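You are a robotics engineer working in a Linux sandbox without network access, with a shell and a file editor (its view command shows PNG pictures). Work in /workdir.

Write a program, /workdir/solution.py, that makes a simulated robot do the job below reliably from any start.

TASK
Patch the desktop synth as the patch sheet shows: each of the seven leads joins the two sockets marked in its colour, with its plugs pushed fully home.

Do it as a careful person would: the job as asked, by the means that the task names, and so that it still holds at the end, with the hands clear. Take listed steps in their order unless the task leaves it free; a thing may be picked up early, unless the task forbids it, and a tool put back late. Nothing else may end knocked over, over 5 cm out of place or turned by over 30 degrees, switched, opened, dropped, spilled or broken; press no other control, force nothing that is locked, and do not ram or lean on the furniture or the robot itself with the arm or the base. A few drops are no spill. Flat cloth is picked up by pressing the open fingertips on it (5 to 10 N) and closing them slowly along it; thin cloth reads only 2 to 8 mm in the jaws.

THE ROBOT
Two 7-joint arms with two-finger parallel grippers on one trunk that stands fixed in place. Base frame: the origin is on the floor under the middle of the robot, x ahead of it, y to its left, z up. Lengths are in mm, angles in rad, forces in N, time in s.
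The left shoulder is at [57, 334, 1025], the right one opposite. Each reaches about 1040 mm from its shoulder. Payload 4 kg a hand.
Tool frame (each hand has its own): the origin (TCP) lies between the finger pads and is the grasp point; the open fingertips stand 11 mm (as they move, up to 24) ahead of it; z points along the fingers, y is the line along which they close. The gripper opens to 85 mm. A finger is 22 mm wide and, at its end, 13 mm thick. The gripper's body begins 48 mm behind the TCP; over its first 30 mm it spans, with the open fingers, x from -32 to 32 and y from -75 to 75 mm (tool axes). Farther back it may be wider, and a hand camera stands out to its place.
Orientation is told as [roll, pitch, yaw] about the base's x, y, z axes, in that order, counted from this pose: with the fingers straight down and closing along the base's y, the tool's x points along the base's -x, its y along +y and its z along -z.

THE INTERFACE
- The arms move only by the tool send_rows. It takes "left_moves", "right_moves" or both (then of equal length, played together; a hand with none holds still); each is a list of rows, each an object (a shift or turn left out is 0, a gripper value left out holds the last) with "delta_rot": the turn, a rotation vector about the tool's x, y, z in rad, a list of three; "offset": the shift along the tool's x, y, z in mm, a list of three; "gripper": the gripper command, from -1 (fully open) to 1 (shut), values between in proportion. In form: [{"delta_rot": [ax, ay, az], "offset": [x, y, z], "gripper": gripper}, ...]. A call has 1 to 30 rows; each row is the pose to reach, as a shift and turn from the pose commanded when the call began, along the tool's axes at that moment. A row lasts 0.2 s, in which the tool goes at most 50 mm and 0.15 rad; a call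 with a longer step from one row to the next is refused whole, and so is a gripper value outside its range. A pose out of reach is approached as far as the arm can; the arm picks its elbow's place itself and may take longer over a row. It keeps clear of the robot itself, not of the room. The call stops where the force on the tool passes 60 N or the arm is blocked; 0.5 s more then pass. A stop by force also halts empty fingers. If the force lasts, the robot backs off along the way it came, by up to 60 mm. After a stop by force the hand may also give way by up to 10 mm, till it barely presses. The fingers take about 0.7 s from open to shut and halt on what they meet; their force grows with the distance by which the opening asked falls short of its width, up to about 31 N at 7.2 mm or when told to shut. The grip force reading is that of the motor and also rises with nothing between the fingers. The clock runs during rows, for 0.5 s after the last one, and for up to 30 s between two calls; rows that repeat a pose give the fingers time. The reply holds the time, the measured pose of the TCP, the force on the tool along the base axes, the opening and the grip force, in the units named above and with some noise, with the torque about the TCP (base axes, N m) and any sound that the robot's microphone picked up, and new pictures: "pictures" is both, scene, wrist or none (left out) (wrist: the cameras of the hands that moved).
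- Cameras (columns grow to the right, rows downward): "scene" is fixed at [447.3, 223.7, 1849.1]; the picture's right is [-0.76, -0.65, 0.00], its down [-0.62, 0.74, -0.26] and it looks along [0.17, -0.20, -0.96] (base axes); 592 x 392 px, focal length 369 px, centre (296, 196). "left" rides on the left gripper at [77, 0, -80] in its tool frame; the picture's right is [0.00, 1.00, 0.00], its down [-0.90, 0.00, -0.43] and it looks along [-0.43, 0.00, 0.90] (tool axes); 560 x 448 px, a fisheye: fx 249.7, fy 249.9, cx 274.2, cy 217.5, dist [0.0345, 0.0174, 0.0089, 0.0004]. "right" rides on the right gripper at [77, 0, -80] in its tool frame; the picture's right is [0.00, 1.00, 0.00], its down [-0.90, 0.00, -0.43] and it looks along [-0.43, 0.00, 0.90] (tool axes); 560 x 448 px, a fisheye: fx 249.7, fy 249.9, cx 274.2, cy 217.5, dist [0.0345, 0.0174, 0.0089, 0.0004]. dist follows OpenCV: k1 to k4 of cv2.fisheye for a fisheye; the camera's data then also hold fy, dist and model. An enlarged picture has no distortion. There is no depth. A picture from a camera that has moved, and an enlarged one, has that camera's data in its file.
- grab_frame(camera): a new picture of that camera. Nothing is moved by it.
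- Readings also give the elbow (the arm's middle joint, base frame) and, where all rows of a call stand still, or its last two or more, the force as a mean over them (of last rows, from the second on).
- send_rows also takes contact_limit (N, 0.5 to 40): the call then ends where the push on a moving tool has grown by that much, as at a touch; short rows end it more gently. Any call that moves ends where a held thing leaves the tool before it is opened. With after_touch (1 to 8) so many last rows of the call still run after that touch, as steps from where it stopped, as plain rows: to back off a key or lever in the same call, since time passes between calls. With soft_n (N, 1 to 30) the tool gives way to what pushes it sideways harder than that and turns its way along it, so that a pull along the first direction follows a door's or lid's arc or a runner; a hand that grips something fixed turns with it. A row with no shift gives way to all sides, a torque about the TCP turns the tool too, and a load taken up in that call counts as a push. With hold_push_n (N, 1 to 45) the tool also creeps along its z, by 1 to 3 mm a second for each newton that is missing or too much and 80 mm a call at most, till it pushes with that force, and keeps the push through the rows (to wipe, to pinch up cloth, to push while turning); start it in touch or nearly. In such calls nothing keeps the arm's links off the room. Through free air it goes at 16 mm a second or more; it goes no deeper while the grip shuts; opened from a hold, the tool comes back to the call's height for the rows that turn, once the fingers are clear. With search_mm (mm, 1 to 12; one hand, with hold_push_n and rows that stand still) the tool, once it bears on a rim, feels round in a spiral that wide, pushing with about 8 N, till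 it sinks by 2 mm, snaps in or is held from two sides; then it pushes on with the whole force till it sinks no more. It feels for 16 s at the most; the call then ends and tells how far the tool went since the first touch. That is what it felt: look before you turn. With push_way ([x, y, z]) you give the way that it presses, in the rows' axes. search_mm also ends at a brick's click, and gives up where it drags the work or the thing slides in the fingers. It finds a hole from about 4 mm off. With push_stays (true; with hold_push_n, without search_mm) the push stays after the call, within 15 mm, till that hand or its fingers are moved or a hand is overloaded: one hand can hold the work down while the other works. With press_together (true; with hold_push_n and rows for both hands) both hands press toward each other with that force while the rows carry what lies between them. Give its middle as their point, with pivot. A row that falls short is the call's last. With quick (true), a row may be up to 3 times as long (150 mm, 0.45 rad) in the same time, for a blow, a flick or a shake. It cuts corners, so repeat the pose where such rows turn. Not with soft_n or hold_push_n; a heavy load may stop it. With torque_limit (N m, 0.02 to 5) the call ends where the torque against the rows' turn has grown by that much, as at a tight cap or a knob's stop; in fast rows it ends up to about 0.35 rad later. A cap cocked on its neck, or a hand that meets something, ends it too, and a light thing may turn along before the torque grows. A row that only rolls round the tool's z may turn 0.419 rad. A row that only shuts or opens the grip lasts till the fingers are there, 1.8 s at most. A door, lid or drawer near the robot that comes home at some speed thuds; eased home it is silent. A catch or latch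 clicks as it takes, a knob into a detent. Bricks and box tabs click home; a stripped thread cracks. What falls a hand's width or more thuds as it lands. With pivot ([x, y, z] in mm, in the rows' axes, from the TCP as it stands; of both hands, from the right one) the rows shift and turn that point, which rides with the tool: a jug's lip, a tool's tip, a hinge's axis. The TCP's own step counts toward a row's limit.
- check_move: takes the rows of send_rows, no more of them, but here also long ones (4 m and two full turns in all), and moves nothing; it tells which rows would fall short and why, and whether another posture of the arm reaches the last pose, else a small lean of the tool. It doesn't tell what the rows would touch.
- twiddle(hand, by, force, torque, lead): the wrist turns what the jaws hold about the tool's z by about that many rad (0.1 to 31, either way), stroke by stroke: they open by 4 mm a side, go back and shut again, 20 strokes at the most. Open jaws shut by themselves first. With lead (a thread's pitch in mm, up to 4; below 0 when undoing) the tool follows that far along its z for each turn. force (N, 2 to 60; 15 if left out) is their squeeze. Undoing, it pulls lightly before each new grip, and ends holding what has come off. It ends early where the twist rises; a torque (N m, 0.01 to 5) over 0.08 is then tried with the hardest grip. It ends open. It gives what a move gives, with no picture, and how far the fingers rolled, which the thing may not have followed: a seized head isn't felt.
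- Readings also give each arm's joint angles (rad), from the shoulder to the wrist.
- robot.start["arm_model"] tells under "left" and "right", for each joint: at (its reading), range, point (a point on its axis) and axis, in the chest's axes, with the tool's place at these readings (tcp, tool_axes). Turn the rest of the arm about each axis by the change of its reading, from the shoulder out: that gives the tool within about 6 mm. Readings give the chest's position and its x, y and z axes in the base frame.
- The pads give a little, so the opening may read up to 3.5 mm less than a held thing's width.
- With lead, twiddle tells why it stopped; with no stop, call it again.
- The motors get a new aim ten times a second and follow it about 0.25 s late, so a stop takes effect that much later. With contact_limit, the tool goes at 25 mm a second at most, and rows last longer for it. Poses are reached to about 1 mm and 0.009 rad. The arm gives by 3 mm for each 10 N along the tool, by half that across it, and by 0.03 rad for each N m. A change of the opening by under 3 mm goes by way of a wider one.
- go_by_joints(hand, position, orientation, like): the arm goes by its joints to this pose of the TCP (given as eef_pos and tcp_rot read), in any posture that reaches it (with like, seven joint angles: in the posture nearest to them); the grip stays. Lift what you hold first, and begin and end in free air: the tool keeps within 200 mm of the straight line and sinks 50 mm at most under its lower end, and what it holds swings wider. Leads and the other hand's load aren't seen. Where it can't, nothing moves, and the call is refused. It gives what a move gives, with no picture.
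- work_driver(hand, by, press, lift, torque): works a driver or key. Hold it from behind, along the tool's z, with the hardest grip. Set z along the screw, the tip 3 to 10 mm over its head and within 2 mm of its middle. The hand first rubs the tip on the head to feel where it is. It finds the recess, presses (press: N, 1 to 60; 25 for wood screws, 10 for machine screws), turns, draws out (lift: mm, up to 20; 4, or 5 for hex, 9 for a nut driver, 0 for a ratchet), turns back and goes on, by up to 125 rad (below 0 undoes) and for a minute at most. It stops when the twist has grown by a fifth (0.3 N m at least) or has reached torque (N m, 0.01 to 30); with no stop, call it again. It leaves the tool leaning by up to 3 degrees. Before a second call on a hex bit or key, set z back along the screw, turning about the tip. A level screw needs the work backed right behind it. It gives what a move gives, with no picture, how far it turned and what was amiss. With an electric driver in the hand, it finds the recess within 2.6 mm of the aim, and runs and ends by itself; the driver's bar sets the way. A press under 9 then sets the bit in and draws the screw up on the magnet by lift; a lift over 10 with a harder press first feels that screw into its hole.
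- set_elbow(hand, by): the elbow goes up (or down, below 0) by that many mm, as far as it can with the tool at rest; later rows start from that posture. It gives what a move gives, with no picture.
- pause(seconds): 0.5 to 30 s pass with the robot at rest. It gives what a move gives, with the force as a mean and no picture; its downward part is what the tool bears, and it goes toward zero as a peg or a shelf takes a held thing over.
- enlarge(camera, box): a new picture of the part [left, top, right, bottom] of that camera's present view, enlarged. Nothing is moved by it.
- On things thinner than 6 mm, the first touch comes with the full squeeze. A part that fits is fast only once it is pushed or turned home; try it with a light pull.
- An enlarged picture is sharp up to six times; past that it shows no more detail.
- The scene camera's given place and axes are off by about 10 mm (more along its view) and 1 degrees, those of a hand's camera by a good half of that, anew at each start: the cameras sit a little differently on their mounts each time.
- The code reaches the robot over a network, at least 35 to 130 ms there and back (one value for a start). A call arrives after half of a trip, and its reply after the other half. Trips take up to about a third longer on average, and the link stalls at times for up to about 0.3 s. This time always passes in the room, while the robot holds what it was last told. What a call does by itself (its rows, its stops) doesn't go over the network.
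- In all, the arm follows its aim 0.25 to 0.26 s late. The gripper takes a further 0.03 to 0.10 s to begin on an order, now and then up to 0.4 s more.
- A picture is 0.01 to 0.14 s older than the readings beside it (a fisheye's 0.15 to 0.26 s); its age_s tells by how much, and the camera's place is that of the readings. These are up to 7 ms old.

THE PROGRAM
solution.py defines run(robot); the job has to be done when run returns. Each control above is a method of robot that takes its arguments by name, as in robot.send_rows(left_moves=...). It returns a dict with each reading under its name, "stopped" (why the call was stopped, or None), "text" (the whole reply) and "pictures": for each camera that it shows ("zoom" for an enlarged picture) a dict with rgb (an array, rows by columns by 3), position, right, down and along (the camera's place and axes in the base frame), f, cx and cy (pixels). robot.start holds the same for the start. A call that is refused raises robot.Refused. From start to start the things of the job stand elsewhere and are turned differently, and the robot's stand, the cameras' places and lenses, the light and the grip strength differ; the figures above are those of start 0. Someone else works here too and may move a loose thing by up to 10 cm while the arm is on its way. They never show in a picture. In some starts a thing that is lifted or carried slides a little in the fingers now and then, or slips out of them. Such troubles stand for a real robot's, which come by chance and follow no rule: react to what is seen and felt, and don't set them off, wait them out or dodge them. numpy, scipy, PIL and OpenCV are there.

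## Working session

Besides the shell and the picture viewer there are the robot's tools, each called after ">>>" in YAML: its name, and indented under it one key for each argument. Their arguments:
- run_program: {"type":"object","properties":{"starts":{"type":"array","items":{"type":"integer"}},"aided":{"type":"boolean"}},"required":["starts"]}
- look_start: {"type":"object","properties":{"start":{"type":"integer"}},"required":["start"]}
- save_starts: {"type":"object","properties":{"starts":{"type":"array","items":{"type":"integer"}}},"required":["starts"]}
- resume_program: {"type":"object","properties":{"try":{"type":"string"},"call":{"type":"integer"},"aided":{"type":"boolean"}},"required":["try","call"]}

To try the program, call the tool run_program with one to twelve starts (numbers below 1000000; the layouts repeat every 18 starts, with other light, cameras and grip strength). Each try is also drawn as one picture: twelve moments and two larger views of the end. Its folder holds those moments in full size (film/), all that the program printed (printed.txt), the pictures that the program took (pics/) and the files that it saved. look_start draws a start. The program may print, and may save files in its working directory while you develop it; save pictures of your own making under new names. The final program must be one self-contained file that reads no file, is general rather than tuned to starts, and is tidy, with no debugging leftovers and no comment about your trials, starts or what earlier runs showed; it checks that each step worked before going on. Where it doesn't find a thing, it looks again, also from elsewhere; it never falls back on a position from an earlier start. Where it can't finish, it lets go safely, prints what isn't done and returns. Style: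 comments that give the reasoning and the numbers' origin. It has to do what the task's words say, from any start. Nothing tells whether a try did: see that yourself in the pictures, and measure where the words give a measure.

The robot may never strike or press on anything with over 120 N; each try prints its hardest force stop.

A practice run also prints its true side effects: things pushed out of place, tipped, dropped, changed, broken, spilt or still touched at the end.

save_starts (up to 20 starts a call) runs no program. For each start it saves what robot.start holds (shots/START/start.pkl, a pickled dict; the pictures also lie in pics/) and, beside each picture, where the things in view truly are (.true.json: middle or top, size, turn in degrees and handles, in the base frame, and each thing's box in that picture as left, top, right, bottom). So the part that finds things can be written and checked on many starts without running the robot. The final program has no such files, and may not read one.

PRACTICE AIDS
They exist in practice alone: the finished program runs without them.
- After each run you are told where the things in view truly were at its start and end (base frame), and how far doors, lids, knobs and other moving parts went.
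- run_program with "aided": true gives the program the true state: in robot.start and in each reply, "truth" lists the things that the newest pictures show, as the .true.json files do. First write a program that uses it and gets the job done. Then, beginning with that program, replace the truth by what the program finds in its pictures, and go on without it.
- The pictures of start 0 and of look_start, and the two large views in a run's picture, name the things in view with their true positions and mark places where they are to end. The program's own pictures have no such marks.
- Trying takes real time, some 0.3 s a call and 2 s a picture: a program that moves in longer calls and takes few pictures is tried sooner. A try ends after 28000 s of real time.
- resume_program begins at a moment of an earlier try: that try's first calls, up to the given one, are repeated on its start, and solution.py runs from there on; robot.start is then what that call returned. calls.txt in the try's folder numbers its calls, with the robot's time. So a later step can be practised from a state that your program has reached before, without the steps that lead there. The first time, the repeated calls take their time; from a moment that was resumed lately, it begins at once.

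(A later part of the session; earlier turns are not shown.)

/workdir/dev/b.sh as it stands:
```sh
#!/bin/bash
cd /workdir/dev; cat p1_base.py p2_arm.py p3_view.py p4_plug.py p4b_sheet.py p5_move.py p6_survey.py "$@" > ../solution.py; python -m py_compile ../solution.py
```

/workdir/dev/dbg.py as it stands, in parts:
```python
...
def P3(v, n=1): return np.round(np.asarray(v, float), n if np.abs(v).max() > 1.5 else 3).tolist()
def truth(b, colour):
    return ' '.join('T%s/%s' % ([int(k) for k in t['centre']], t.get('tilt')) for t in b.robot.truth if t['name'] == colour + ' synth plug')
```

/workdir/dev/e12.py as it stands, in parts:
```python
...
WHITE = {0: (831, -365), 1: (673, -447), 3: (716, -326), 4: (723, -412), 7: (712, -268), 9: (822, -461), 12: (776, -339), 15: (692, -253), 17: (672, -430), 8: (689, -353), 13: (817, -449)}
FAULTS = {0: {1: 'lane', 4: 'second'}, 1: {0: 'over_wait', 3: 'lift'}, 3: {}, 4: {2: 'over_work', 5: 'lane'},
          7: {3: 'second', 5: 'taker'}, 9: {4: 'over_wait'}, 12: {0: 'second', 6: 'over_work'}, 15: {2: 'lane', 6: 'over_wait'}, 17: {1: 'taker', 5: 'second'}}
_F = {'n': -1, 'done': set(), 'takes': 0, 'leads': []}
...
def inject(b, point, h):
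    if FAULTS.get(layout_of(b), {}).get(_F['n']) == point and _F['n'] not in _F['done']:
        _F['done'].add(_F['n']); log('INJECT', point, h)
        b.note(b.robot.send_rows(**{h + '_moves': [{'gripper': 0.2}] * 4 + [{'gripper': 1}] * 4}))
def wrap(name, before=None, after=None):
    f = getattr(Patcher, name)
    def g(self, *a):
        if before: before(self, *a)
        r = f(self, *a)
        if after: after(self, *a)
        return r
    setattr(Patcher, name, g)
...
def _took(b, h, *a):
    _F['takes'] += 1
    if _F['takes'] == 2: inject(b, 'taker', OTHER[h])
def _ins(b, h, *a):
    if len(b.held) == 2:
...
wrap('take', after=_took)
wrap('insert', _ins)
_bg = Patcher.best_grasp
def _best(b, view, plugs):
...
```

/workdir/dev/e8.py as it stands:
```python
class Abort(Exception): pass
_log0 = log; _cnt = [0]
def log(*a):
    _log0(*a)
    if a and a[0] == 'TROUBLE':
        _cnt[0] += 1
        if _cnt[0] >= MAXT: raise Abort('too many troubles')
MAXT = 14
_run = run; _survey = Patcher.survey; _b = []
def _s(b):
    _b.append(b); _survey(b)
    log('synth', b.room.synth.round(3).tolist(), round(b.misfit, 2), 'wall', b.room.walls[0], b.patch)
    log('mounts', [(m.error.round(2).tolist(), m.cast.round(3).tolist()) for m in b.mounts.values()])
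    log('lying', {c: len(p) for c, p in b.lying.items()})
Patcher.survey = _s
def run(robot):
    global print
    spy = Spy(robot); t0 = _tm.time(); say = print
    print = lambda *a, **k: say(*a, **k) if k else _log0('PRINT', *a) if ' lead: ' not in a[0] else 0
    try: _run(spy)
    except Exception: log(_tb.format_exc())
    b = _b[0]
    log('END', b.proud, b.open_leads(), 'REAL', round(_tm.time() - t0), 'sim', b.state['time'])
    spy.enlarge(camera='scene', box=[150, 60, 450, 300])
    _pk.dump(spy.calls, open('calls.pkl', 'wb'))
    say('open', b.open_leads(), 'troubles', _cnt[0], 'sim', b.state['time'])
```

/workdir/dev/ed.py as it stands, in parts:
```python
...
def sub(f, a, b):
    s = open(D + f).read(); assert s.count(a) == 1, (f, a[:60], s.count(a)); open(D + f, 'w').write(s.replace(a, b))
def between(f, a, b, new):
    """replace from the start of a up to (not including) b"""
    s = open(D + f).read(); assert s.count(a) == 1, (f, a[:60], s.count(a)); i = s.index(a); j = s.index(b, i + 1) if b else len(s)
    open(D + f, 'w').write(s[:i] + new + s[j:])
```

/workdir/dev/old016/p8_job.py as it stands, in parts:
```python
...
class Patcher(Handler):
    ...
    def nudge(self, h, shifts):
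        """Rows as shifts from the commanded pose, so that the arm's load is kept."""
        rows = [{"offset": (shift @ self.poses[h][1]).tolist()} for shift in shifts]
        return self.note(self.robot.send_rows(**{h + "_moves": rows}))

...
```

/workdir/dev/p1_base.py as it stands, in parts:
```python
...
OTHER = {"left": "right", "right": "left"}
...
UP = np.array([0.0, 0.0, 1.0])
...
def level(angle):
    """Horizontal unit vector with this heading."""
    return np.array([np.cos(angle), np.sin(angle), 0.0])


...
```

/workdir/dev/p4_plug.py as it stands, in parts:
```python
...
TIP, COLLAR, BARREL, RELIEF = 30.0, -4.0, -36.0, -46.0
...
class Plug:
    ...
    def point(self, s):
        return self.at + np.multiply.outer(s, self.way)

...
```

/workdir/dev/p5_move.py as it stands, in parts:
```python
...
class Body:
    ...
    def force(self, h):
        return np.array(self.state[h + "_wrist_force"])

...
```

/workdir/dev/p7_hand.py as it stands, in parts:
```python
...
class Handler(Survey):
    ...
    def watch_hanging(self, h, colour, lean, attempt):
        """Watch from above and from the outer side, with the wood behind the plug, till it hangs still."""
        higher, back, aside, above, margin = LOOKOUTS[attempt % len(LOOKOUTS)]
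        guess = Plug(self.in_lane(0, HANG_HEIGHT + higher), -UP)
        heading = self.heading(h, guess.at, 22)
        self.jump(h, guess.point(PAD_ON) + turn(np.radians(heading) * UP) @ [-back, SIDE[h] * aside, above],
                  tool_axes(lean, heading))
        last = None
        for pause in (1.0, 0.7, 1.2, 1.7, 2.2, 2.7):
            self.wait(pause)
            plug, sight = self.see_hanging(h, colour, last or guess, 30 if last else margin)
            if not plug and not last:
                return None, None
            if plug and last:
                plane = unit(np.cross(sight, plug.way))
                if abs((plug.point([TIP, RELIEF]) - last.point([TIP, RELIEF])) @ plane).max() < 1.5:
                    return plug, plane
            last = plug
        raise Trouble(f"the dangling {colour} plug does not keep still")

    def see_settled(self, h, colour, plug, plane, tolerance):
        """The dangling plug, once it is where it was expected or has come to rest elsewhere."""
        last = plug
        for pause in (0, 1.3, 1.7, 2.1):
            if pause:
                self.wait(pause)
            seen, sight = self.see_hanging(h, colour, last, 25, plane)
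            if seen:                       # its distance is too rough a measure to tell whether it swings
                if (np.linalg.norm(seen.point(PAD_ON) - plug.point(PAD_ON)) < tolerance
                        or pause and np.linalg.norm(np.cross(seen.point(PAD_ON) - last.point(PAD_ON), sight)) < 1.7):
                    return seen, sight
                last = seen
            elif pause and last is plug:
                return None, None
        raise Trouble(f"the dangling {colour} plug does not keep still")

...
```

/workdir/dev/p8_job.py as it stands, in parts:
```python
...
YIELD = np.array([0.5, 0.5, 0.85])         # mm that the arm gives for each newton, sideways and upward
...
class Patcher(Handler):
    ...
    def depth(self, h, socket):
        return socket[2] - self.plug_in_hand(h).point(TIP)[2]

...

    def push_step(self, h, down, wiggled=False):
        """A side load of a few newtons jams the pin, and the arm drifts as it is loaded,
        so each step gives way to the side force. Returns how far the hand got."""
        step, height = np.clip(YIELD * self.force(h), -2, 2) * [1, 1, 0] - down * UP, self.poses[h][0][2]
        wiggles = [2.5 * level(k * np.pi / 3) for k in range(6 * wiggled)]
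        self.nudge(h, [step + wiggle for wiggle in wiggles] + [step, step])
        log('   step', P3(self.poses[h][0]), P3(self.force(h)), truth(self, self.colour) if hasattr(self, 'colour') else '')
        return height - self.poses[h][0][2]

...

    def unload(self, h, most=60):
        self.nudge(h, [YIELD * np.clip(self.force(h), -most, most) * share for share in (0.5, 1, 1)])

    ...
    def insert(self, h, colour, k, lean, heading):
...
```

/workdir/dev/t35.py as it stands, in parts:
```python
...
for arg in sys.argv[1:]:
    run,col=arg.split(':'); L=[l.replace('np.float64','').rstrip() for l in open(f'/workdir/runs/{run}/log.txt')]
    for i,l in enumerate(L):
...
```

```bash
cd /workdir; cat > /tmp/fix3.py <<'EOF'
import sys; sys.path.insert(0,'/workdir/dev')
from ed import *
between('p8_job.py', '    def push_step(self, h, down, wiggled=False):', '    def unload(self, h, most=60):', '''    def push_step(self, h, down):
        """A side load of a few newtons jams the pin, and the arm drifts as it is loaded, so each step gives way
        to the side force. Cables that lean on the hand falsify that force; so a plug that takes more than its
        spring accounts for is wiggled too. Returns how far the hand got."""
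        step, height = np.clip(YIELD * self.force(h), -2, 2) * [1, 1, 0] - down * UP, self.poses[h][0][2]
        wiggles = [2.5 * level(k * np.pi / 3) for k in range(6) if self.force(h)[2] > 16]
        self.nudge(h, [step + wiggle for wiggle in wiggles] + [step, step])
        log('   step', P3(self.poses[h][0]), P3(self.force(h)), truth(self, self.colour) if hasattr(self, 'colour') else '')
        return height - self.poses[h][0][2]

    def push(self, h, socket, limit):
        """Push till the plug snaps in, and on till it stands; returns how far over the socket it was felt to end."""
        snaps = self.heard["snap"]
        for _ in range(18):
            at_limit = self.force(h)[2] > limit
            self.push_step(h, 0 if at_limit else 4)
            if self.heard["snap"] > snaps or at_limit or self.state["stopped"] or self.depth(h, socket) > TIP + 6:
                break
        for _ in range(3 * (self.heard["snap"] > snaps)):      # the snap comes up to 2 mm before the end
            if self.push_step(h, 3) < 0.4 or self.force(h)[2] > limit + 7:
                break
        return max(TIP - self.depth(h, socket), 0)

''')
sub('p7_hand.py', '(1.0, 0.7, 1.2, 1.7, 2.2, 2.7)', '(1.0, 0.7, 1.2, 1.7, 2.2, 2.7, 3.2)')
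sub('p7_hand.py', '(0, 1.3, 1.7, 2.1)', '(0, 1.3, 1.7, 2.1, 2.5, 2.9)')
sub('e12.py', '''FAULTS = {0: {1: 'lane', 4: 'second'}, 1: {0: 'over_wait', 3: 'lift'}, 3: {}, 4: {2: 'over_work', 5: 'lane'},
          7: {3: 'second', 5: 'taker'}, 9: {4: 'over_wait'}, 12: {0: 'second', 6: 'over_work'}, 15: {2: 'lane', 6: 'over_wait'}, 17: {1: 'taker', 5: 'second'}}''',
'''FAULTS = {0: {1: 'lane', 4: 'second'}, 1: {0: 'over_wait', 3: 'lift'}, 3: {4: 'synth'}, 4: {2: 'over_work', 5: 'lane'},
          7: {3: 'second', 5: 'taker'}, 9: {1: 'synth', 4: 'over_wait'}, 12: {0: 'second', 6: 'over_work'}, 15: {2: 'lane', 6: 'over_wait'}, 17: {1: 'taker', 5: 'second'},
          8: {2: 'synth2', 5: 'over_work'}, 13: {3: 'lane', 6: 'second'}}''')
sub('e12.py', '''        _F['done'].add(_F['n']); log('INJECT', point, h)
''', '''        _F['done'].add(_F['n']); log('INJECT', point, h)
        if point.startswith('synth'):
            b.room.synth = b.room.synth + ([25, -65, 0, 0.06] if point == 'synth' else [-15, 30, 0, -0.03]); return
''')
sub('e12.py', '''    if _F['takes'] == 2: inject(b, 'taker', OTHER[h])
''', '''    if _F['takes'] == 2: inject(b, 'taker', OTHER[h]); inject(b, 'synth', h)
''')
sub('e12.py', '''wrap('insert', _ins)
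''', '''wrap('insert', _ins, lambda b, h, *a: inject(b, 'synth2', h))
''')
EOF
python /tmp/fix3.py; dev/b.sh p7_hand.py p8_job.py p9_run.py dbg.py e12.py e8.py; timeout 500 python dev/k1.py 0 | cut -c1-200
```

```text
Traceback (most recent call last):
  File "/workdir/dev/k1.py", line 82, in <module>
    for n in map(int,sys.argv[1:]): play(n)
                                    ~~~~^^^
  File "/workdir/dev/k1.py", line 76, in play
    b.patch_all()
    ~~~~~~~~~~~^^
  File "/workdir/solution.py", line 2024, in patch_all
    self.patch_lead(colour)
    ~~~~~~~~~~~~~~~^^^^^^^^
  File "/workdir/solution.py", line 2100, in g
    r = f(self, *a)
  File "/workdir/solution.py", line 1969, in patch_lead
    self.next_step(colour, troubles)
    ~~~~~~~~~~~~~~^^^^^^^^^^^^^^^^^^
  File "/workdir/solution.py", line 1950, in next_step
    self.pick(colour)
    ~~~~~~~~~^^^^^^^^
  File "/workdir/solution.py", line 2100, in g
    r = f(self, *a)
  File "/workdir/solution.py", line 1295, in pick
    h, chosen, p, roll, q = self.best_grasp(view, self.lying[colour])
                            ~~~~~~~~~~~~~~~^^^^^^^^^^^^^^^^^^^^^^^^^^
  File "/workdir/solution.py", line 2121, in _best
    if layout_of(b) == 3 and b.colour == 'white' and not b.tried and len(plugs) == 2:
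       ~~~~~~~~~^^^
  File "/workdir/solution.py", line 2088, in layout_of
    c = [t['centre'] for t in b.robot.start['truth'] if t['name'] == 'white synth lead'][0]
                              ~~~~~~~~~~~~~^^^^^^^^^
KeyError: 'truth'
```

```bash
cd /workdir; dev/b.sh p7_hand.py p8_job.py p9_run.py dbg.py e8.py; timeout 500 python dev/k1.py 0 | cut -c1-200; dev/b.sh p7_hand.py p8_job.py p9_run.py dbg.py e12.py e8.py; python -c "print([(s,s%18) for s in (270,271,273,274,277,279,282,285,287,278,283)])"
```

```text
0 [ 700. -156.] t 830 [] []
     yl:38/-40 yr:38/40 gl:39/-40 gr:38/47 wl:39/-43 wr:39/44 pl:40/-47 pr:40/43 rl:39/-43 rr:39/39 ol:38/-47 or:39/44 bl:39/-45 br:38/37
     {'back_off': -0.66, 'bring_to_lane': -1.71, 'carry': 0.27, 'grip': -1.6, 'leave': 0.23, 'nudge': 0.21, 'pick': -1.6, 'release_to_dangle': -1.33, 'sink': 0.26, 'take': 0.28}
[(270, 0), (271, 1), (273, 3), (274, 4), (277, 7), (279, 9), (282, 12), (285, 15), (287, 17), (278, 8), (283, 13)]
```

>>> run_program:
  starts: [270,271,273,274,277,278,279,282,283,285,287]
  aided: true

```text
start 270: the program ran to its end; ended at 1540 s after 747 calls; force stops 0; side effects: none; picture: runs/022_start270/film.png
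truly, at the start (base frame, mm): red synth lead middle [798.0, 206.0, 747.0]; red synth plug middle [699.0, 175.0, 748.0], turned -64.0 degrees; red synth plug middle [703.0, 236.0, 747.0], turned -93.0 degrees; yellow synth lead middle [587.0, -139.0, 743.0]; yellow synth plug middle [551.0, -46.0, 747.0], turned 174.0 degrees; yellow synth plug middle [594.0, -39.0, 747.0], turned 68.0 degrees; white synth lead middle [831.0, -365.0, 743.0]; white synth plug middle [733.0, -385.0, 747.0], turned -96.0 degrees; white synth plug middle [734.0, -341.0, 747.0], turned 93.0 degrees; green synth lead middle [692.0, -317.0, 743.0]; green synth plug middle [596.0, -353.0, 747.0], turned -95.0 degrees; green synth plug middle [595.0, -309.0, 747.0], turned 125.0 degrees; blue synth lead middle [733.0, 456.0, 743.0]; blue synth plug middle [657.0, 391.0, 747.0], turned -83.0 degrees; blue synth plug middle [636.0, 430.0, 747.0], turned 135.0 degrees; orange synth lead middle [664.0, -422.0, 743.0]
truly, at the end (base frame, mm): red synth lead middle [736.0, 28.0, 852.0]; red synth plug middle [688.0, 41.0, 803.0], turned -131.0 degrees; red synth plug middle [732.0, 83.0, 803.0], turned 97.0 degrees; yellow synth lead middle [746.0, -20.0, 834.0]; yellow synth plug middle [734.0, 43.0, 803.0], turned -125.0 degrees; yellow synth plug middle [691.0, -39.0, 803.0], turned 127.0 degrees; white synth lead middle [688.0, -24.0, 840.0]; white synth plug middle [692.0, -79.0, 803.0], turned -65.0 degrees; white synth plug middle [735.0, 3.0, 803.0], turned 97.0 degrees; green synth lead middle [742.0, 11.0, 860.0]; green synth plug middle [737.0, -37.0, 803.0], turned 141.0 degrees; green synth plug middle [689.0, 1.0, 803.0], turned -29.0 degrees; blue synth lead middle [747.0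, -164.0, 872.0]; blue synth plug middle [695.0, -159.0, 803.0], turned 55.0 degrees; blue synth plug middle [740.0, -117.0, 803.0], turned -124.0 degrees; orange synth lead middle [698.0, -177.0, 841.0]
open [] troubles 4 sim 1539.8

start 271: the program ran to its end; ended at 1525 s after 742 calls; force stops 0; side effects: none; picture: runs/022_start271/film.png
truly, at the start (base frame, mm): red synth lead middle [734.0, 156.0, 743.0]; red synth plug middle [635.0, 144.0, 747.0], turned -115.0 degrees; red synth plug middle [639.0, 187.0, 747.0], turned 98.0 degrees; yellow synth lead middle [612.0, -104.0, 743.0]; yellow synth plug middle [566.0, -15.0, 747.0], turned -180.0 degrees; yellow synth plug middle [608.0, -4.0, 747.0], turned 74.0 degrees; white synth lead middle [673.0, -447.0, 743.0]; white synth plug middle [583.0, -491.0, 747.0], turned -99.0 degrees; white synth plug middle [573.0, -449.0, 747.0], turned 141.0 degrees; green synth lead middle [685.0, -361.0, 743.0]; green synth plug middle [586.0, -379.0, 747.0], turned -114.0 degrees; green synth plug middle [588.0, -335.0, 747.0], turned 126.0 degrees; blue synth lead middle [679.0, 289.0, 743.0]; blue synth plug middle [593.0, 239.0, 747.0], turned -93.0 degrees; blue synth plug middle [580.0, 281.0, 747.0], turned 125.0 degrees; orange synth lead middle [728.0, -629.0, 743.0]
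truly, at the end (base frame, mm): red synth lead middle [731.0, -66.0, 855.0]; red synth plug middle [685.0, -49.0, 803.0], turned 57.0 degrees; red synth plug middle [732.0, -10.0, 803.0], turned -126.0 degrees; yellow synth lead middle [722.0, -114.0, 829.0]; yellow synth plug middle [682.0, -129.0, 803.0], turned -126.0 degrees; yellow synth plug middle [731.0, -50.0, 803.0], turned -108.0 degrees; white synth lead middle [735.0, -143.0, 847.0]; white synth plug middle [681.0, -168.0, 803.0], turned 116.0 degrees; white synth plug middle [729.0, -90.0, 803.0], turned -53.0 degrees; green synth lead middle [739.0, -85.0, 864.0]; green synth plug middle [728.0, -130.0, 803.0], turned 125.0 degrees; green synth plug middle [684.0, -88.0, 803.0], turned -56.0 degrees; blue synth lead middle [729.0, -256.0, 874.0]; blue synth plug middle [677.0, -248.0, 803.0], turned 51.0 degrees; blue synth plug middle [725.0, -210.0, 803.0], turned -122.0 degrees; orange synth lead middle [671.0, -264.0, 838.0]
open [] troubles 0 sim 1525.0

start 273: the program ran to its end; ended at 1742 s after 860 calls; force stops 0; side effects: none; picture: runs/022_start273/film.png
truly, at the start (base frame, mm): red synth lead middle [725.0, 284.0, 743.0]; red synth plug middle [632.0, 248.0, 747.0], turned -101.0 degrees; red synth plug middle [625.0, 291.0, 747.0], turned 112.0 degrees; yellow synth lead middle [581.0, -10.0, 743.0]; yellow synth plug middle [548.0, 84.0, 747.0], turned 172.0 degrees; yellow synth plug middle [592.0, 89.0, 747.0], turned 66.0 degrees; white synth lead middle [716.0, -326.0, 747.0]; white synth plug middle [628.0, -363.0, 747.0], turned -67.0 degrees; white synth plug middle [623.0, -322.0, 749.0], turned -74.0 degrees; green synth lead middle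 [654.0, -250.0, 744.0]; green synth plug middle [571.0, -237.0, 747.0], turned -102.0 degrees; green synth plug middle [572.0, -193.0, 747.0], turned 95.0 degrees; blue synth lead middle [755.0, 350.0, 743.0]; blue synth plug middle [658.0, 373.0, 747.0], turned -136.0 degrees; blue synth plug middle [677.0, 412.0, 747.0], turned 82.0 degrees; orange synth lead middle [674.0, -441.0, 743.0]
truly, at the end (base frame, mm): red synth lead middle [735.0, 45.0, 828.0]; red synth plug middle [681.0, 44.0, 803.0], turned 57.0 degrees; red synth plug middle [726.0, 87.0, 803.0], turned -127.0 degrees; yellow synth lead middle [733.0, 11.0, 833.0]; yellow synth plug middle [728.0, 46.0, 803.0], turned -115.0 degrees; yellow synth plug middle [685.0, -36.0, 803.0], turned 135.0 degrees; white synth lead middle [732.0, -42.0, 879.0]; white synth plug middle [730.0, 6.0, 803.0], turned 47.0 degrees; white synth plug middle [687.0, -76.0, 803.0], turned -23.0 degrees; green synth lead middle [730.0, -2.0, 830.0]; green synth plug middle [731.0, -34.0, 803.0], turned 92.0 degrees; green synth plug middle [683.0, 4.0, 803.0], turned -84.0 degrees; blue synth lead middle [742.0, -161.0, 872.0]; blue synth plug middle [691.0, -155.0, 803.0], turned 50.0 degrees; blue synth plug middle [735.0, -114.0, 803.0], turned -124.0 degrees; orange synth lead middle [683.0, -154.0, 838.0]
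open [] troubles 8 sim 1741.6

start 274: the program ran to its end; ended at 1789 s after 873 calls; force stops 0; side effects: none; picture: runs/022_start274/film.png
truly, at the start (base frame, mm): red synth lead middle [812.0, 195.0, 743.0]; red synth plug middle [712.0, 195.0, 747.0], turned -122.0 degrees; red synth plug middle [722.0, 238.0, 747.0], turned 91.0 degrees; yellow synth lead middle [590.0, -66.0, 743.0]; yellow synth plug middle [548.0, 25.0, 747.0], turned 177.0 degrees; yellow synth plug middle [591.0, 34.0, 747.0], turned 71.0 degrees; white synth lead middle [723.0, -412.0, 743.0]; white synth plug middle [625.0, -435.0, 747.0], turned -112.0 degrees; white synth plug middle [625.0, -391.0, 747.0], turned 128.0 degrees; green synth lead middle [690.0, -326.0, 743.0]; green synth plug middle [593.0, -350.0, 747.0], turned -111.0 degrees; green synth plug middle [592.0, -306.0, 747.0], turned 129.0 degrees; blue synth lead middle [801.0, 375.0, 743.0]; blue synth plug middle [719.0, 319.0, 747.0], turned -89.0 degrees; blue synth plug middle [702.0, 360.0, 747.0], turned 129.0 degrees; orange synth lead middle [693.0, -525.0, 743.0]
truly, at the end (base frame, mm): red synth lead middle [697.0, 20.0, 900.0]; red synth plug middle [671.0, 4.0, 803.0], turned -77.0 degrees; red synth plug middle [718.0, 43.0, 803.0], turned 60.0 degrees; yellow synth lead middle [720.0, -27.0, 829.0]; yellow synth plug middle [717.0, 3.0, 803.0], turned -122.0 degrees; yellow synth plug middle [670.0, -76.0, 803.0], turned 116.0 degrees; white synth lead middle [727.0, -86.0, 840.0]; white synth plug middle [669.0, -116.0, 803.0], turned 119.0 degrees; white synth plug middle [717.0, -37.0, 803.0], turned -51.0 degrees; green synth lead middle [721.0, -29.0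, 850.0]; green synth plug middle [716.0, -77.0, 803.0], turned 124.0 degrees; green synth plug middle [670.0, -36.0, 803.0], turned -48.0 degrees; blue synth lead middle [710.0, -192.0, 822.0]; blue synth plug middle [667.0, -196.0, 803.0], turned 56.0 degrees; blue synth plug middle [714.0, -157.0, 803.0], turned -117.0 degrees; orange synth lead middle [726.0, -231.0, 863.0]
open [] troubles 6 sim 1789.0

start 277: the program ran to its end; ended at 1678 s after 843 calls; force stops 0; side effects: none; picture: runs/022_start277/film.png
truly, at the start (base frame, mm): red synth lead middle [777.0, 416.0, 743.0]; red synth plug middle [702.0, 351.0, 747.0], turned 163.0 degrees; red synth plug middle [680.0, 389.0, 747.0], turned -92.0 degrees; yellow synth lead middle [554.0, -51.0, 743.0]; yellow synth plug middle [544.0, 49.0, 747.0], turned 158.0 degrees; yellow synth plug middle [587.0, 44.0, 747.0], turned 52.0 degrees; white synth lead middle [712.0, -268.0, 743.0]; white synth plug middle [613.0, -284.0, 747.0], turned -115.0 degrees; white synth plug middle [616.0, -240.0, 747.0], turned 125.0 degrees; green synth lead middle [712.0, -186.0, 743.0]; green synth plug middle [613.0, -203.0, 747.0], turned -115.0 degrees; green synth plug middle [616.0, -159.0, 747.0], turned 125.0 degrees; blue synth lead middle [703.0, 456.0, 743.0]; blue synth plug middle [604.0, 471.0, 747.0], turned -144.0 degrees; blue synth plug middle [620.0, 512.0, 747.0], turned 90.0 degrees; orange synth lead middle [789.0, -347.0, 743.0]
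truly, at the end (base frame, mm): red synth lead middle [726.0, 144.0, 854.0]; red synth plug middle [678.0, 156.0, 803.0], turned 58.0 degrees; red synth plug middle [727.0, 193.0, 803.0], turned -121.0 degrees; yellow synth lead middle [709.0, 91.0, 848.0]; yellow synth plug middle [724.0, 153.0, 803.0], turned -141.0 degrees; yellow synth plug middle [673.0, 76.0, 803.0], turned 135.0 degrees; white synth lead middle [730.0, 63.0, 839.0]; white synth plug middle [671.0, 36.0, 803.0], turned 113.0 degrees; white synth plug middle [722.0, 113.0, 803.0], turned -54.0 degrees; green synth lead middle [728.0, 118.0, 872.0]; green synth plug middle [719.0, 73.0, 803.0], turned 120.0 degrees; green synth plug middle [676.0, 116.0, 803.0], turned -63.0 degrees; blue synth lead middle [717.0, -53.0, 874.0]; blue synth plug middle [666.0, -44.0, 803.0], turned 51.0 degrees; blue synth plug middle [715.0, -7.0, 803.0], turned -123.0 degrees; orange synth lead middle [658.0, -44.0, 834.0]
open [] troubles 1 sim 1677.7

start 278: the program ran to its end; ended at 1346 s after 664 calls; force stops 0; side effects: none; picture: runs/022_start278/film.png
truly, at the start (base frame, mm): red synth lead middle [748.0, 287.0, 743.0]; red synth plug middle [652.0, 260.0, 747.0], turned -107.0 degrees; red synth plug middle [650.0, 304.0, 747.0], turned 106.0 degrees; yellow synth lead middle [559.0, -24.0, 743.0]; yellow synth plug middle [556.0, 76.0, 747.0], turned 154.0 degrees; yellow synth plug middle [599.0, 68.0, 747.0], turned 48.0 degrees; white synth lead middle [689.0, -353.0, 745.0]; white synth plug middle [598.0, -395.0, 747.0], turned 103.0 degrees; white synth plug middle [589.0, -358.0, 747.0], turned 97.0 degrees; green synth lead middle [665.0, -322.0,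 743.0]; green synth plug middle [566.0, -303.0, 747.0], turned -121.0 degrees; green synth plug middle [584.0, -263.0, 747.0], turned 85.0 degrees; blue synth lead middle [777.0, 442.0, 743.0]; blue synth plug middle [689.0, 395.0, 747.0], turned -95.0 degrees; blue synth plug middle [677.0, 438.0, 747.0], turned 123.0 degrees; orange synth lead middle [771.0, -476.0, 743.0]
truly, at the end (base frame, mm): red synth lead middle [722.0, 52.0, 863.0]; red synth plug middle [669.0, 59.0, 803.0], turned 50.0 degrees; red synth plug middle [714.0, 99.0, 803.0], turned -124.0 degrees; yellow synth lead middle [728.0, -2.0, 839.0]; yellow synth plug middle [715.0, 59.0, 803.0], turned -130.0 degrees; yellow synth plug middle [669.0, -21.0, 803.0], turned 129.0 degrees; white synth lead middle [718.0, -34.0, 853.0]; white synth plug middle [669.0, -61.0, 803.0], turned 137.0 degrees; white synth plug middle [714.0, 19.0, 803.0], turned -61.0 degrees; green synth lead middle [719.0, 29.0, 852.0]; green synth plug middle [715.0, -21.0, 803.0], turned 128.0 degrees; green synth plug middle [669.0, 19.0, 803.0], turned -55.0 degrees; blue synth lead middle [722.0, -149.0, 854.0]; blue synth plug middle [669.0, -141.0, 803.0], turned 52.0 degrees; blue synth plug middle [715.0, -101.0, 803.0], turned -118.0 degrees; orange synth lead middle [670.0, -158.0, 840.0]
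open [] troubles 2 sim 1346.3

start 279: the program ran to its end; ended at 1557 s after 770 calls; force stops 0; side effects: none; picture: runs/022_start279/film.png
truly, at the start (base frame, mm): red synth lead middle [752.0, 202.0, 743.0]; red synth plug middle [653.0, 191.0, 747.0], turned -116.0 degrees; red synth plug middle [658.0, 235.0, 747.0], turned 97.0 degrees; yellow synth lead middle [582.0, -224.0, 743.0]; yellow synth plug middle [550.0, -129.0, 747.0], turned 171.0 degrees; yellow synth plug middle [594.0, -124.0, 747.0], turned 65.0 degrees; white synth lead middle [822.0, -461.0, 743.0]; white synth plug middle [723.0, -445.0, 747.0], turned -134.0 degrees; white synth plug middle [740.0, -404.0, 747.0], turned 106.0 degrees; green synth lead middle [681.0, -328.0, 743.0]; green synth plug middle [600.0, -387.0, 747.0], turned -90.0 degrees; green synth plug middle [583.0, -347.0, 747.0], turned 154.0 degrees; blue synth lead middle [788.0, 318.0, 743.0]; blue synth plug middle [688.0, 319.0, 747.0], turned -124.0 degrees; blue synth plug middle [698.0, 361.0, 747.0], turned 95.0 degrees; orange synth lead middle [824.0, -540.0, 743.0]
truly, at the end (base frame, mm): red synth lead middle [740.0, -10.0, 864.0]; red synth plug middle [685.0, 1.0, 803.0], turned 47.0 degrees; red synth plug middle [735.0, 37.0, 803.0], turned -114.0 degrees; yellow synth lead middle [667.0, -13.0, 858.0]; yellow synth plug middle [731.0, -3.0, 803.0], turned -128.0 degrees; yellow synth plug middle [679.0, -79.0, 803.0], turned 138.0 degrees; white synth lead middle [728.0, -94.0, 854.0]; white synth plug middle [676.0, -119.0, 803.0], turned 119.0 degrees; white synth plug middle [728.0, -43.0, 803.0], turned -55.0 degrees; green synth lead middle [736.0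, -36.0, 846.0]; green synth plug middle [725.0, -83.0, 803.0], turned 124.0 degrees; green synth plug middle [682.0, -39.0, 803.0], turned -55.0 degrees; blue synth lead middle [722.0, -204.0, 826.0]; blue synth plug middle [670.0, -199.0, 803.0], turned 55.0 degrees; blue synth plug middle [719.0, -162.0, 803.0], turned -112.0 degrees; orange synth lead middle [696.0, -223.0, 899.0]
open [] troubles 3 sim 1556.3

start 282: the program ran to its end; ended at 1499 s after 754 calls; force stops 0; side effects: none; picture: runs/022_start282/film.png
truly, at the start (base frame, mm): red synth lead middle [788.0, 336.0, 743.0]; red synth plug middle [692.0, 309.0, 747.0], turned -107.0 degrees; red synth plug middle [689.0, 353.0, 747.0], turned 107.0 degrees; yellow synth lead middle [562.0, -44.0, 743.0]; yellow synth plug middle [555.0, 55.0, 747.0], turned 156.0 degrees; yellow synth plug middle [599.0, 49.0, 747.0], turned 50.0 degrees; white synth lead middle [776.0, -339.0, 743.0]; white synth plug middle [676.0, -346.0, 747.0], turned -121.0 degrees; white synth plug middle [683.0, -302.0, 747.0], turned 119.0 degrees; green synth lead middle [666.0, -230.0, 743.0]; green synth plug middle [573.0, -267.0, 747.0], turned -103.0 degrees; green synth plug middle [566.0, -224.0, 747.0], turned 138.0 degrees; blue synth lead middle [701.0, 410.0, 743.0]; blue synth plug middle [601.0, 417.0, 747.0], turned -127.0 degrees; blue synth plug middle [614.0, 459.0, 747.0], turned 91.0 degrees; orange synth lead middle [678.0, -474.0, 743.0]
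truly, at the end (base frame, mm): red synth lead middle [738.0, 93.0, 868.0]; red synth plug middle [685.0, 104.0, 803.0], turned 51.0 degrees; red synth plug middle [735.0, 140.0, 803.0], turned -115.0 degrees; yellow synth lead middle [734.0, 71.0, 824.0]; yellow synth plug middle [678.0, 24.0, 803.0], turned 88.0 degrees; yellow synth plug middle [731.0, 100.0, 803.0], turned 127.0 degrees; white synth lead middle [726.0, 6.0, 857.0]; white synth plug middle [675.0, -16.0, 803.0], turned 107.0 degrees; white synth plug middle [728.0, 60.0, 803.0], turned -55.0 degrees; green synth lead middle [730.0, 70.0, 860.0]; green synth plug middle [724.0, 20.0, 803.0], turned 122.0 degrees; green synth plug middle [682.0, 64.0, 803.0], turned -52.0 degrees; blue synth lead middle [713.0, -99.0, 824.0]; blue synth plug middle [667.0, -95.0, 803.0], turned 57.0 degrees; blue synth plug middle [717.0, -59.0, 803.0], turned -113.0 degrees; orange synth lead middle [674.0, -104.0, 896.0]
open [] troubles 3 sim 1498.7

start 283: the program ran to its end; ended at 1809 s after 893 calls; force stops 0; side effects: synth purple lead a on the floor; synth purple lead b on the floor; picture: runs/022_start283/film.png
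truly, at the start (base frame, mm): red synth lead middle [676.0, 163.0, 743.0]; red synth plug middle [576.0, 157.0, 747.0], turned -119.0 degrees; red synth plug middle [583.0, 201.0, 747.0], turned 94.0 degrees; yellow synth lead middle [603.0, -248.0, 754.0]; yellow synth plug middle [576.0, -195.0, 747.0], turned 104.0 degrees; yellow synth plug middle [620.0, -192.0, 747.0], turned 54.0 degrees; white synth lead middle [817.0, -449.0, 743.0]; white synth plug middle [722.0, -480.0, 747.0], turned -119.0 degrees; white synth plug middle [717.0, -436.0, 747.0], turned 135.0 degrees; green synth lead middle [649.0, -318.0, 745.0]; green synth plug middle [576.0, -301.0, 747.0], turned -97.0 degrees; green synth plug middle [575.0, -257.0, 747.0], turned 92.0 degrees; blue synth lead middle [786.0, 298.0, 743.0]; blue synth plug middle [701.0, 245.0, 747.0], turned -91.0 degrees; blue synth plug middle [687.0, 286.0, 747.0], turned 127.0 degrees; orange synth lead middle [696.0, -499.0, 743.0]
truly, at the end (base frame, mm): red synth lead middle [740.0, -54.0, 871.0]; red synth plug middle [689.0, -47.0, 803.0], turned 52.0 degrees; red synth plug middle [734.0, -6.0, 803.0], turned -125.0 degrees; yellow synth lead middle [731.0, -107.0, 829.0]; yellow synth plug middle [693.0, -127.0, 803.0], turned 64.0 degrees; yellow synth plug middle [735.0, -45.0, 803.0], turned 55.0 degrees; white synth lead middle [732.0, -133.0, 879.0]; white synth plug middle [737.0, -85.0, 804.0], turned -123.0 degrees; white synth plug middle [694.0, -167.0, 803.0], turned 126.0 degrees; green synth lead middle [753.0, -101.0, 842.0]; green synth plug middle [738.0, -125.0, 803.0], turned 70.0 degrees; green synth plug middle [691.0, -87.0, 803.0], turned -92.0 degrees; blue synth lead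 middle [739.0, -261.0, 867.0]; blue synth plug middle [697.0, -247.0, 803.0], turned -133.0 degrees; blue synth plug middle [742.0, -205.0, 803.0], turned -93.0 degrees; orange synth lead middle [754.0, -285.0, 849.0]
open ['purple'] troubles 14 sim 1808.6

start 285: the program ran to its end; ended at 1467 s after 756 calls; force stops 0; side effects: none; picture: runs/022_start285/film.png
truly, at the start (base frame, mm): red synth lead middle [809.0, 391.0, 743.0]; red synth plug middle [722.0, 342.0, 747.0], turned -91.0 degrees; red synth plug middle [710.0, 383.0, 747.0], turned 114.0 degrees; yellow synth lead middle [572.0, 42.0, 743.0]; yellow synth plug middle [555.0, 140.0, 747.0], turned 162.0 degrees; yellow synth plug middle [599.0, 138.0, 747.0], turned 56.0 degrees; white synth lead middle [692.0, -253.0, 743.0]; white synth plug middle [598.0, -289.0, 747.0], turned -104.0 degrees; white synth plug middle [592.0, -245.0, 747.0], turned 136.0 degrees; green synth lead middle [683.0, -174.0, 743.0]; green synth plug middle [587.0, -202.0, 747.0], turned -108.0 degrees; green synth plug middle [584.0, -159.0, 747.0], turned 132.0 degrees; blue synth lead middle [670.0, 412.0, 743.0]; blue synth plug middle [573.0, 386.0, 747.0], turned -112.0 degrees; blue synth plug middle [572.0, 430.0, 747.0], turned 109.0 degrees; orange synth lead middle [728.0, -358.0, 743.0]
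truly, at the end (base frame, mm): red synth lead middle [686.0, 189.0, 883.0]; red synth plug middle [719.0, 199.0, 803.0], turned 54.0 degrees; red synth plug middle [673.0, 159.0, 803.0], turned 104.0 degrees; yellow synth lead middle [724.0, 108.0, 836.0]; yellow synth plug middle [719.0, 159.0, 803.0], turned -133.0 degrees; yellow synth plug middle [673.0, 79.0, 803.0], turned 131.0 degrees; white synth lead middle [731.0, 68.0, 842.0]; white synth plug middle [673.0, 39.0, 803.0], turned 117.0 degrees; white synth plug middle [719.0, 119.0, 803.0], turned -56.0 degrees; green synth lead middle [692.0, 69.0, 873.0]; green synth plug middle [719.0, 79.0, 803.0], turned -59.0 degrees; green synth plug middle [673.0, 119.0, 803.0], turned 65.0 degrees; blue synth lead middle [735.0, -37.0, 867.0]; blue synth plug middle [674.0, -41.0, 803.0], turned 51.0 degrees; blue synth plug middle [720.0, -1.0, 803.0], turned -107.0 degrees; orange synth lead middle [671.0, -58.0, 838.0]
open [] troubles 1 sim 1467.1

start 287: the program ran to its end; ended at 1481 s after 747 calls; force stops 0; side effects: none; picture: runs/022_start287/film.png
truly, at the start (base frame, mm): red synth lead middle [667.0, 216.0, 743.0]; red synth plug middle [568.0, 209.0, 747.0], turned -118.0 degrees; red synth plug middle [574.0, 252.0, 747.0], turned 95.0 degrees; yellow synth lead middle [552.0, -145.0, 743.0]; yellow synth plug middle [548.0, -45.0, 747.0], turned 154.0 degrees; yellow synth plug middle [591.0, -53.0, 747.0], turned 48.0 degrees; white synth lead middle [672.0, -430.0, 743.0]; white synth plug middle [573.0, -443.0, 747.0], turned -117.0 degrees; white synth plug middle [577.0, -399.0, 747.0], turned 123.0 degrees; green synth lead middle [715.0, -349.0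, 743.0]; green synth plug middle [616.0, -360.0, 747.0], turned -118.0 degrees; green synth plug middle [621.0, -317.0, 747.0], turned 122.0 degrees; blue synth lead middle [806.0, 392.0, 743.0]; blue synth plug middle [729.0, 328.0, 747.0], turned -84.0 degrees; blue synth plug middle [709.0, 367.0, 747.0], turned 134.0 degrees; orange synth lead middle [709.0, -560.0, 743.0]
truly, at the end (base frame, mm): red synth lead middle [722.0, 0.0, 857.0]; red synth plug middle [667.0, 6.0, 803.0], turned 51.0 degrees; red synth plug middle [713.0, 46.0, 803.0], turned -120.0 degrees; yellow synth lead middle [708.0, -16.0, 849.0]; yellow synth plug middle [713.0, 6.0, 803.0], turned -109.0 degrees; yellow synth plug middle [666.0, -74.0, 803.0], turned 123.0 degrees; white synth lead middle [727.0, -82.0, 862.0]; white synth plug middle [666.0, -114.0, 803.0], turned 113.0 degrees; white synth plug middle [712.0, -34.0, 803.0], turned -54.0 degrees; green synth lead middle [707.0, -23.0, 833.0]; green synth plug middle [712.0, -74.0, 803.0], turned 122.0 degrees; green synth plug middle [666.0, -34.0, 803.0], turned 21.0 degrees; blue synth lead middle [709.0, -189.0, 823.0]; blue synth plug middle [665.0, -194.0, 803.0], turned 54.0 degrees; blue synth plug middle [712.0, -154.0, 803.0], turned -109.0 degrees; orange synth lead middle [684.0, -218.0, 900.0]
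open [] troubles 2 sim 1481.0
```

```bash
cd /workdir; for d in runs/022_*; do echo "== $d"; grep -E "^(INJECT|TROUBLE|INSPECT|SYNTH|PRINT|LOST|STRETCH|END|Traceback)|heard: .*(pop|thud)" $d/log.txt | grep -v -E "^(INSPECT doubts set\(\) proud \[\] set\(\) gone \[\]|PRINT All|END set\(\) \[\])" | sed -E 's/np.float64//g; s/\| [lr] .*heard/heard/' | cut -c1-120; done
```

```text
== runs/022_start270
INJECT lane right
#143 send_rows t=294.6  heard: thud, thud
LOST right
TROUBLE white no white plug was seen dangling t 343.2
INJECT second right
TROUBLE green the green plug did not go into its socket t 972.2
LOST right
TROUBLE green stopped in row 3 (left hand): the force on the tool changed by as much as was asked; the commanded pose no
TROUBLE green stopped in row 4 (right hand): the force on the tool changed by as much as was asked; the commanded pose n
#509 send_rows t=1066.8 {'contact_limit': 40} heard: pop
== runs/022_start271
INJECT over_wait right
LOST right
#114 send_rows t=252.1 {'contact_limit': 40} heard: pop
INJECT lift left
#342 send_rows t=718.1  heard: thud
LOST left
INSPECT doubts set() proud [3] set() gone [3] {'snap': 15, 'pop': 0}
== runs/022_start273
TROUBLE white the left jaws closed to 7.2 mm, not on a barrel t 473.2
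TROUBLE white the white plug did not go into its socket t 676.4
TROUBLE white stopped in row 12 (left hand): the force on the tool changed by as much as was asked; the commanded pose n
TROUBLE white stopped in row 12 (left hand): the force on the tool changed by as much as was asked; the commanded pose n
TROUBLE white stopped in row 11 (left hand): the force on the tool changed by as much as was asked; the commanded pose n
TROUBLE white stopped in row 11 (left hand): the force on the tool changed by as much as was asked; the commanded pose n
TROUBLE white stopped in row 11 (left hand): the force on the tool changed by as much as was asked; the commanded pose n
#423 send_rows t=848.4 {'contact_limit': 9} heard: pop
INJECT synth left
SYNTH MOVED
TROUBLE red the synth has moved t 1199.8
INSPECT doubts {1} proud [1, 1, 1] set() gone [] {'snap': 14, 'pop': 1}
== runs/022_start274
INJECT over_work left
TROUBLE green the green plug did not go into its socket t 539.6
LOST left
TROUBLE green the dangling green plug moves away from the left hand t 623.8
TROUBLE green the dangling green plug does not keep still t 675.2
TROUBLE green the dangling green plug moves away from the left hand t 742.8
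TROUBLE green the dangling green plug moves away from the left hand t 801.1
INJECT lane left
#655 send_rows t=1343.6  heard: thud
LOST left
TROUBLE red no red plug was seen dangling t 1375.4
== runs/022_start277
INJECT second left
#348 send_rows t=716.8  heard: thud
TROUBLE red the red plug did not go into its socket t 725.0
LOST left
#367 send_rows t=763.5 {'contact_limit': 40} heard: pop
INJECT taker left
LOST left
INSPECT doubts set() proud [13] {11} gone [5] {'snap': 15, 'pop': 0}
== runs/022_start278
INJECT synth2 left
SYNTH MOVED
TROUBLE green the synth has moved t 564.0
INJECT over_work left
TROUBLE purple the purple plug did not go into its socket t 1031.5
LOST left
== runs/022_start279
INJECT synth right
SYNTH MOVED
TROUBLE white the synth has moved t 374.3
INJECT over_wait right
LOST right
#439 send_rows t=907.4 {'contact_limit': 40} heard: pop
TROUBLE purple the purple plug hung too far askew to be held well t 984.8
TROUBLE purple the dangling purple plug moves away from the left hand t 1057.2
SYNTH MOVED
INSPECT doubts set() proud [] set() gone [3] {'snap': 15, 'pop': 0}
== runs/022_start282
INJECT second left
TROUBLE yellow the yellow plug did not go into its socket t 225.2
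LOST left
#117 send_rows t=250.9 {'contact_limit': 40} heard: pop
TROUBLE white two pictures of the dangling white plug disagree t 451.7
INJECT over_work left
TROUBLE orange the orange plug did not go into its socket t 1334.1
INSPECT doubts set() proud [3] set() gone [] {'snap': 15, 'pop': 0}
== runs/022_start283
TROUBLE yellow the right fingers met something beside the yellow plug t 117.0
TROUBLE green the dangling green plug moves away from the right hand t 392.2
INJECT lane left
#365 send_rows t=731.5  heard: thud, thud
TROUBLE purple the right jaws closed to 0.1 mm, not on a barrel t 788.7
LOST left
TROUBLE purple the left fingers met something beside the purple plug t 843.1
TROUBLE purple the left fingers met something beside the purple plug t 874.7
TROUBLE purple the left jaws closed to 3.7 mm, not on a barrel t 912.4
TROUBLE purple the left fingers met something beside the purple plug t 943.4
#484 send_rows t=978.9  heard: thud
TROUBLE purple the left jaws closed to 3.9 mm, not on a barrel t 984.3
TROUBLE purple the purple lead was not found t 1029.9
TROUBLE purple the purple lead was not found t 1060.8
TROUBLE purple the purple lead was not found t 1096.9
INJECT second right
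TROUBLE blue the blue plug did not go into its socket t 1565.7
LOST right
TROUBLE blue the blue plug does not come out of its socket t 1604.2
SYNTH MOVED
#811 send_rows t=1639.9 {'contact_limit': 40} heard: pop stops so far: 1
TROUBLE purple the purple lead was not found t 1808.6
Traceback (most recent call last):
Traceback (most recent call last):
END set() ['purple'] REAL 3513 sim 1808.6
== runs/022_start285
INJECT lane right
#243 send_rows t=473.0  heard: thud
LOST right
TROUBLE green no green plug was seen dangling t 509.1
INJECT over_wait left
LOST left
#686 send_rows t=1332.6 {'contact_limit': 40} heard: pop
INSPECT doubts set() proud [5, 14] set() gone [] {'snap': 15, 'pop': 0}
== runs/022_start287
INJECT taker left
#178 send_rows t=356.0  heard: thud
LOST left
INJECT second left
#547 send_rows t=1076.6  heard: thud
TROUBLE red the red plug did not go into its socket t 1084.8
LOST left
#566 send_rows t=1122.2 {'contact_limit': 40} heard: pop
TROUBLE orange the left jaws closed to 7.4 mm, not on a barrel t 1365.0
INSPECT doubts set() proud [10] set() gone [] {'snap': 15, 'pop': 0}
```

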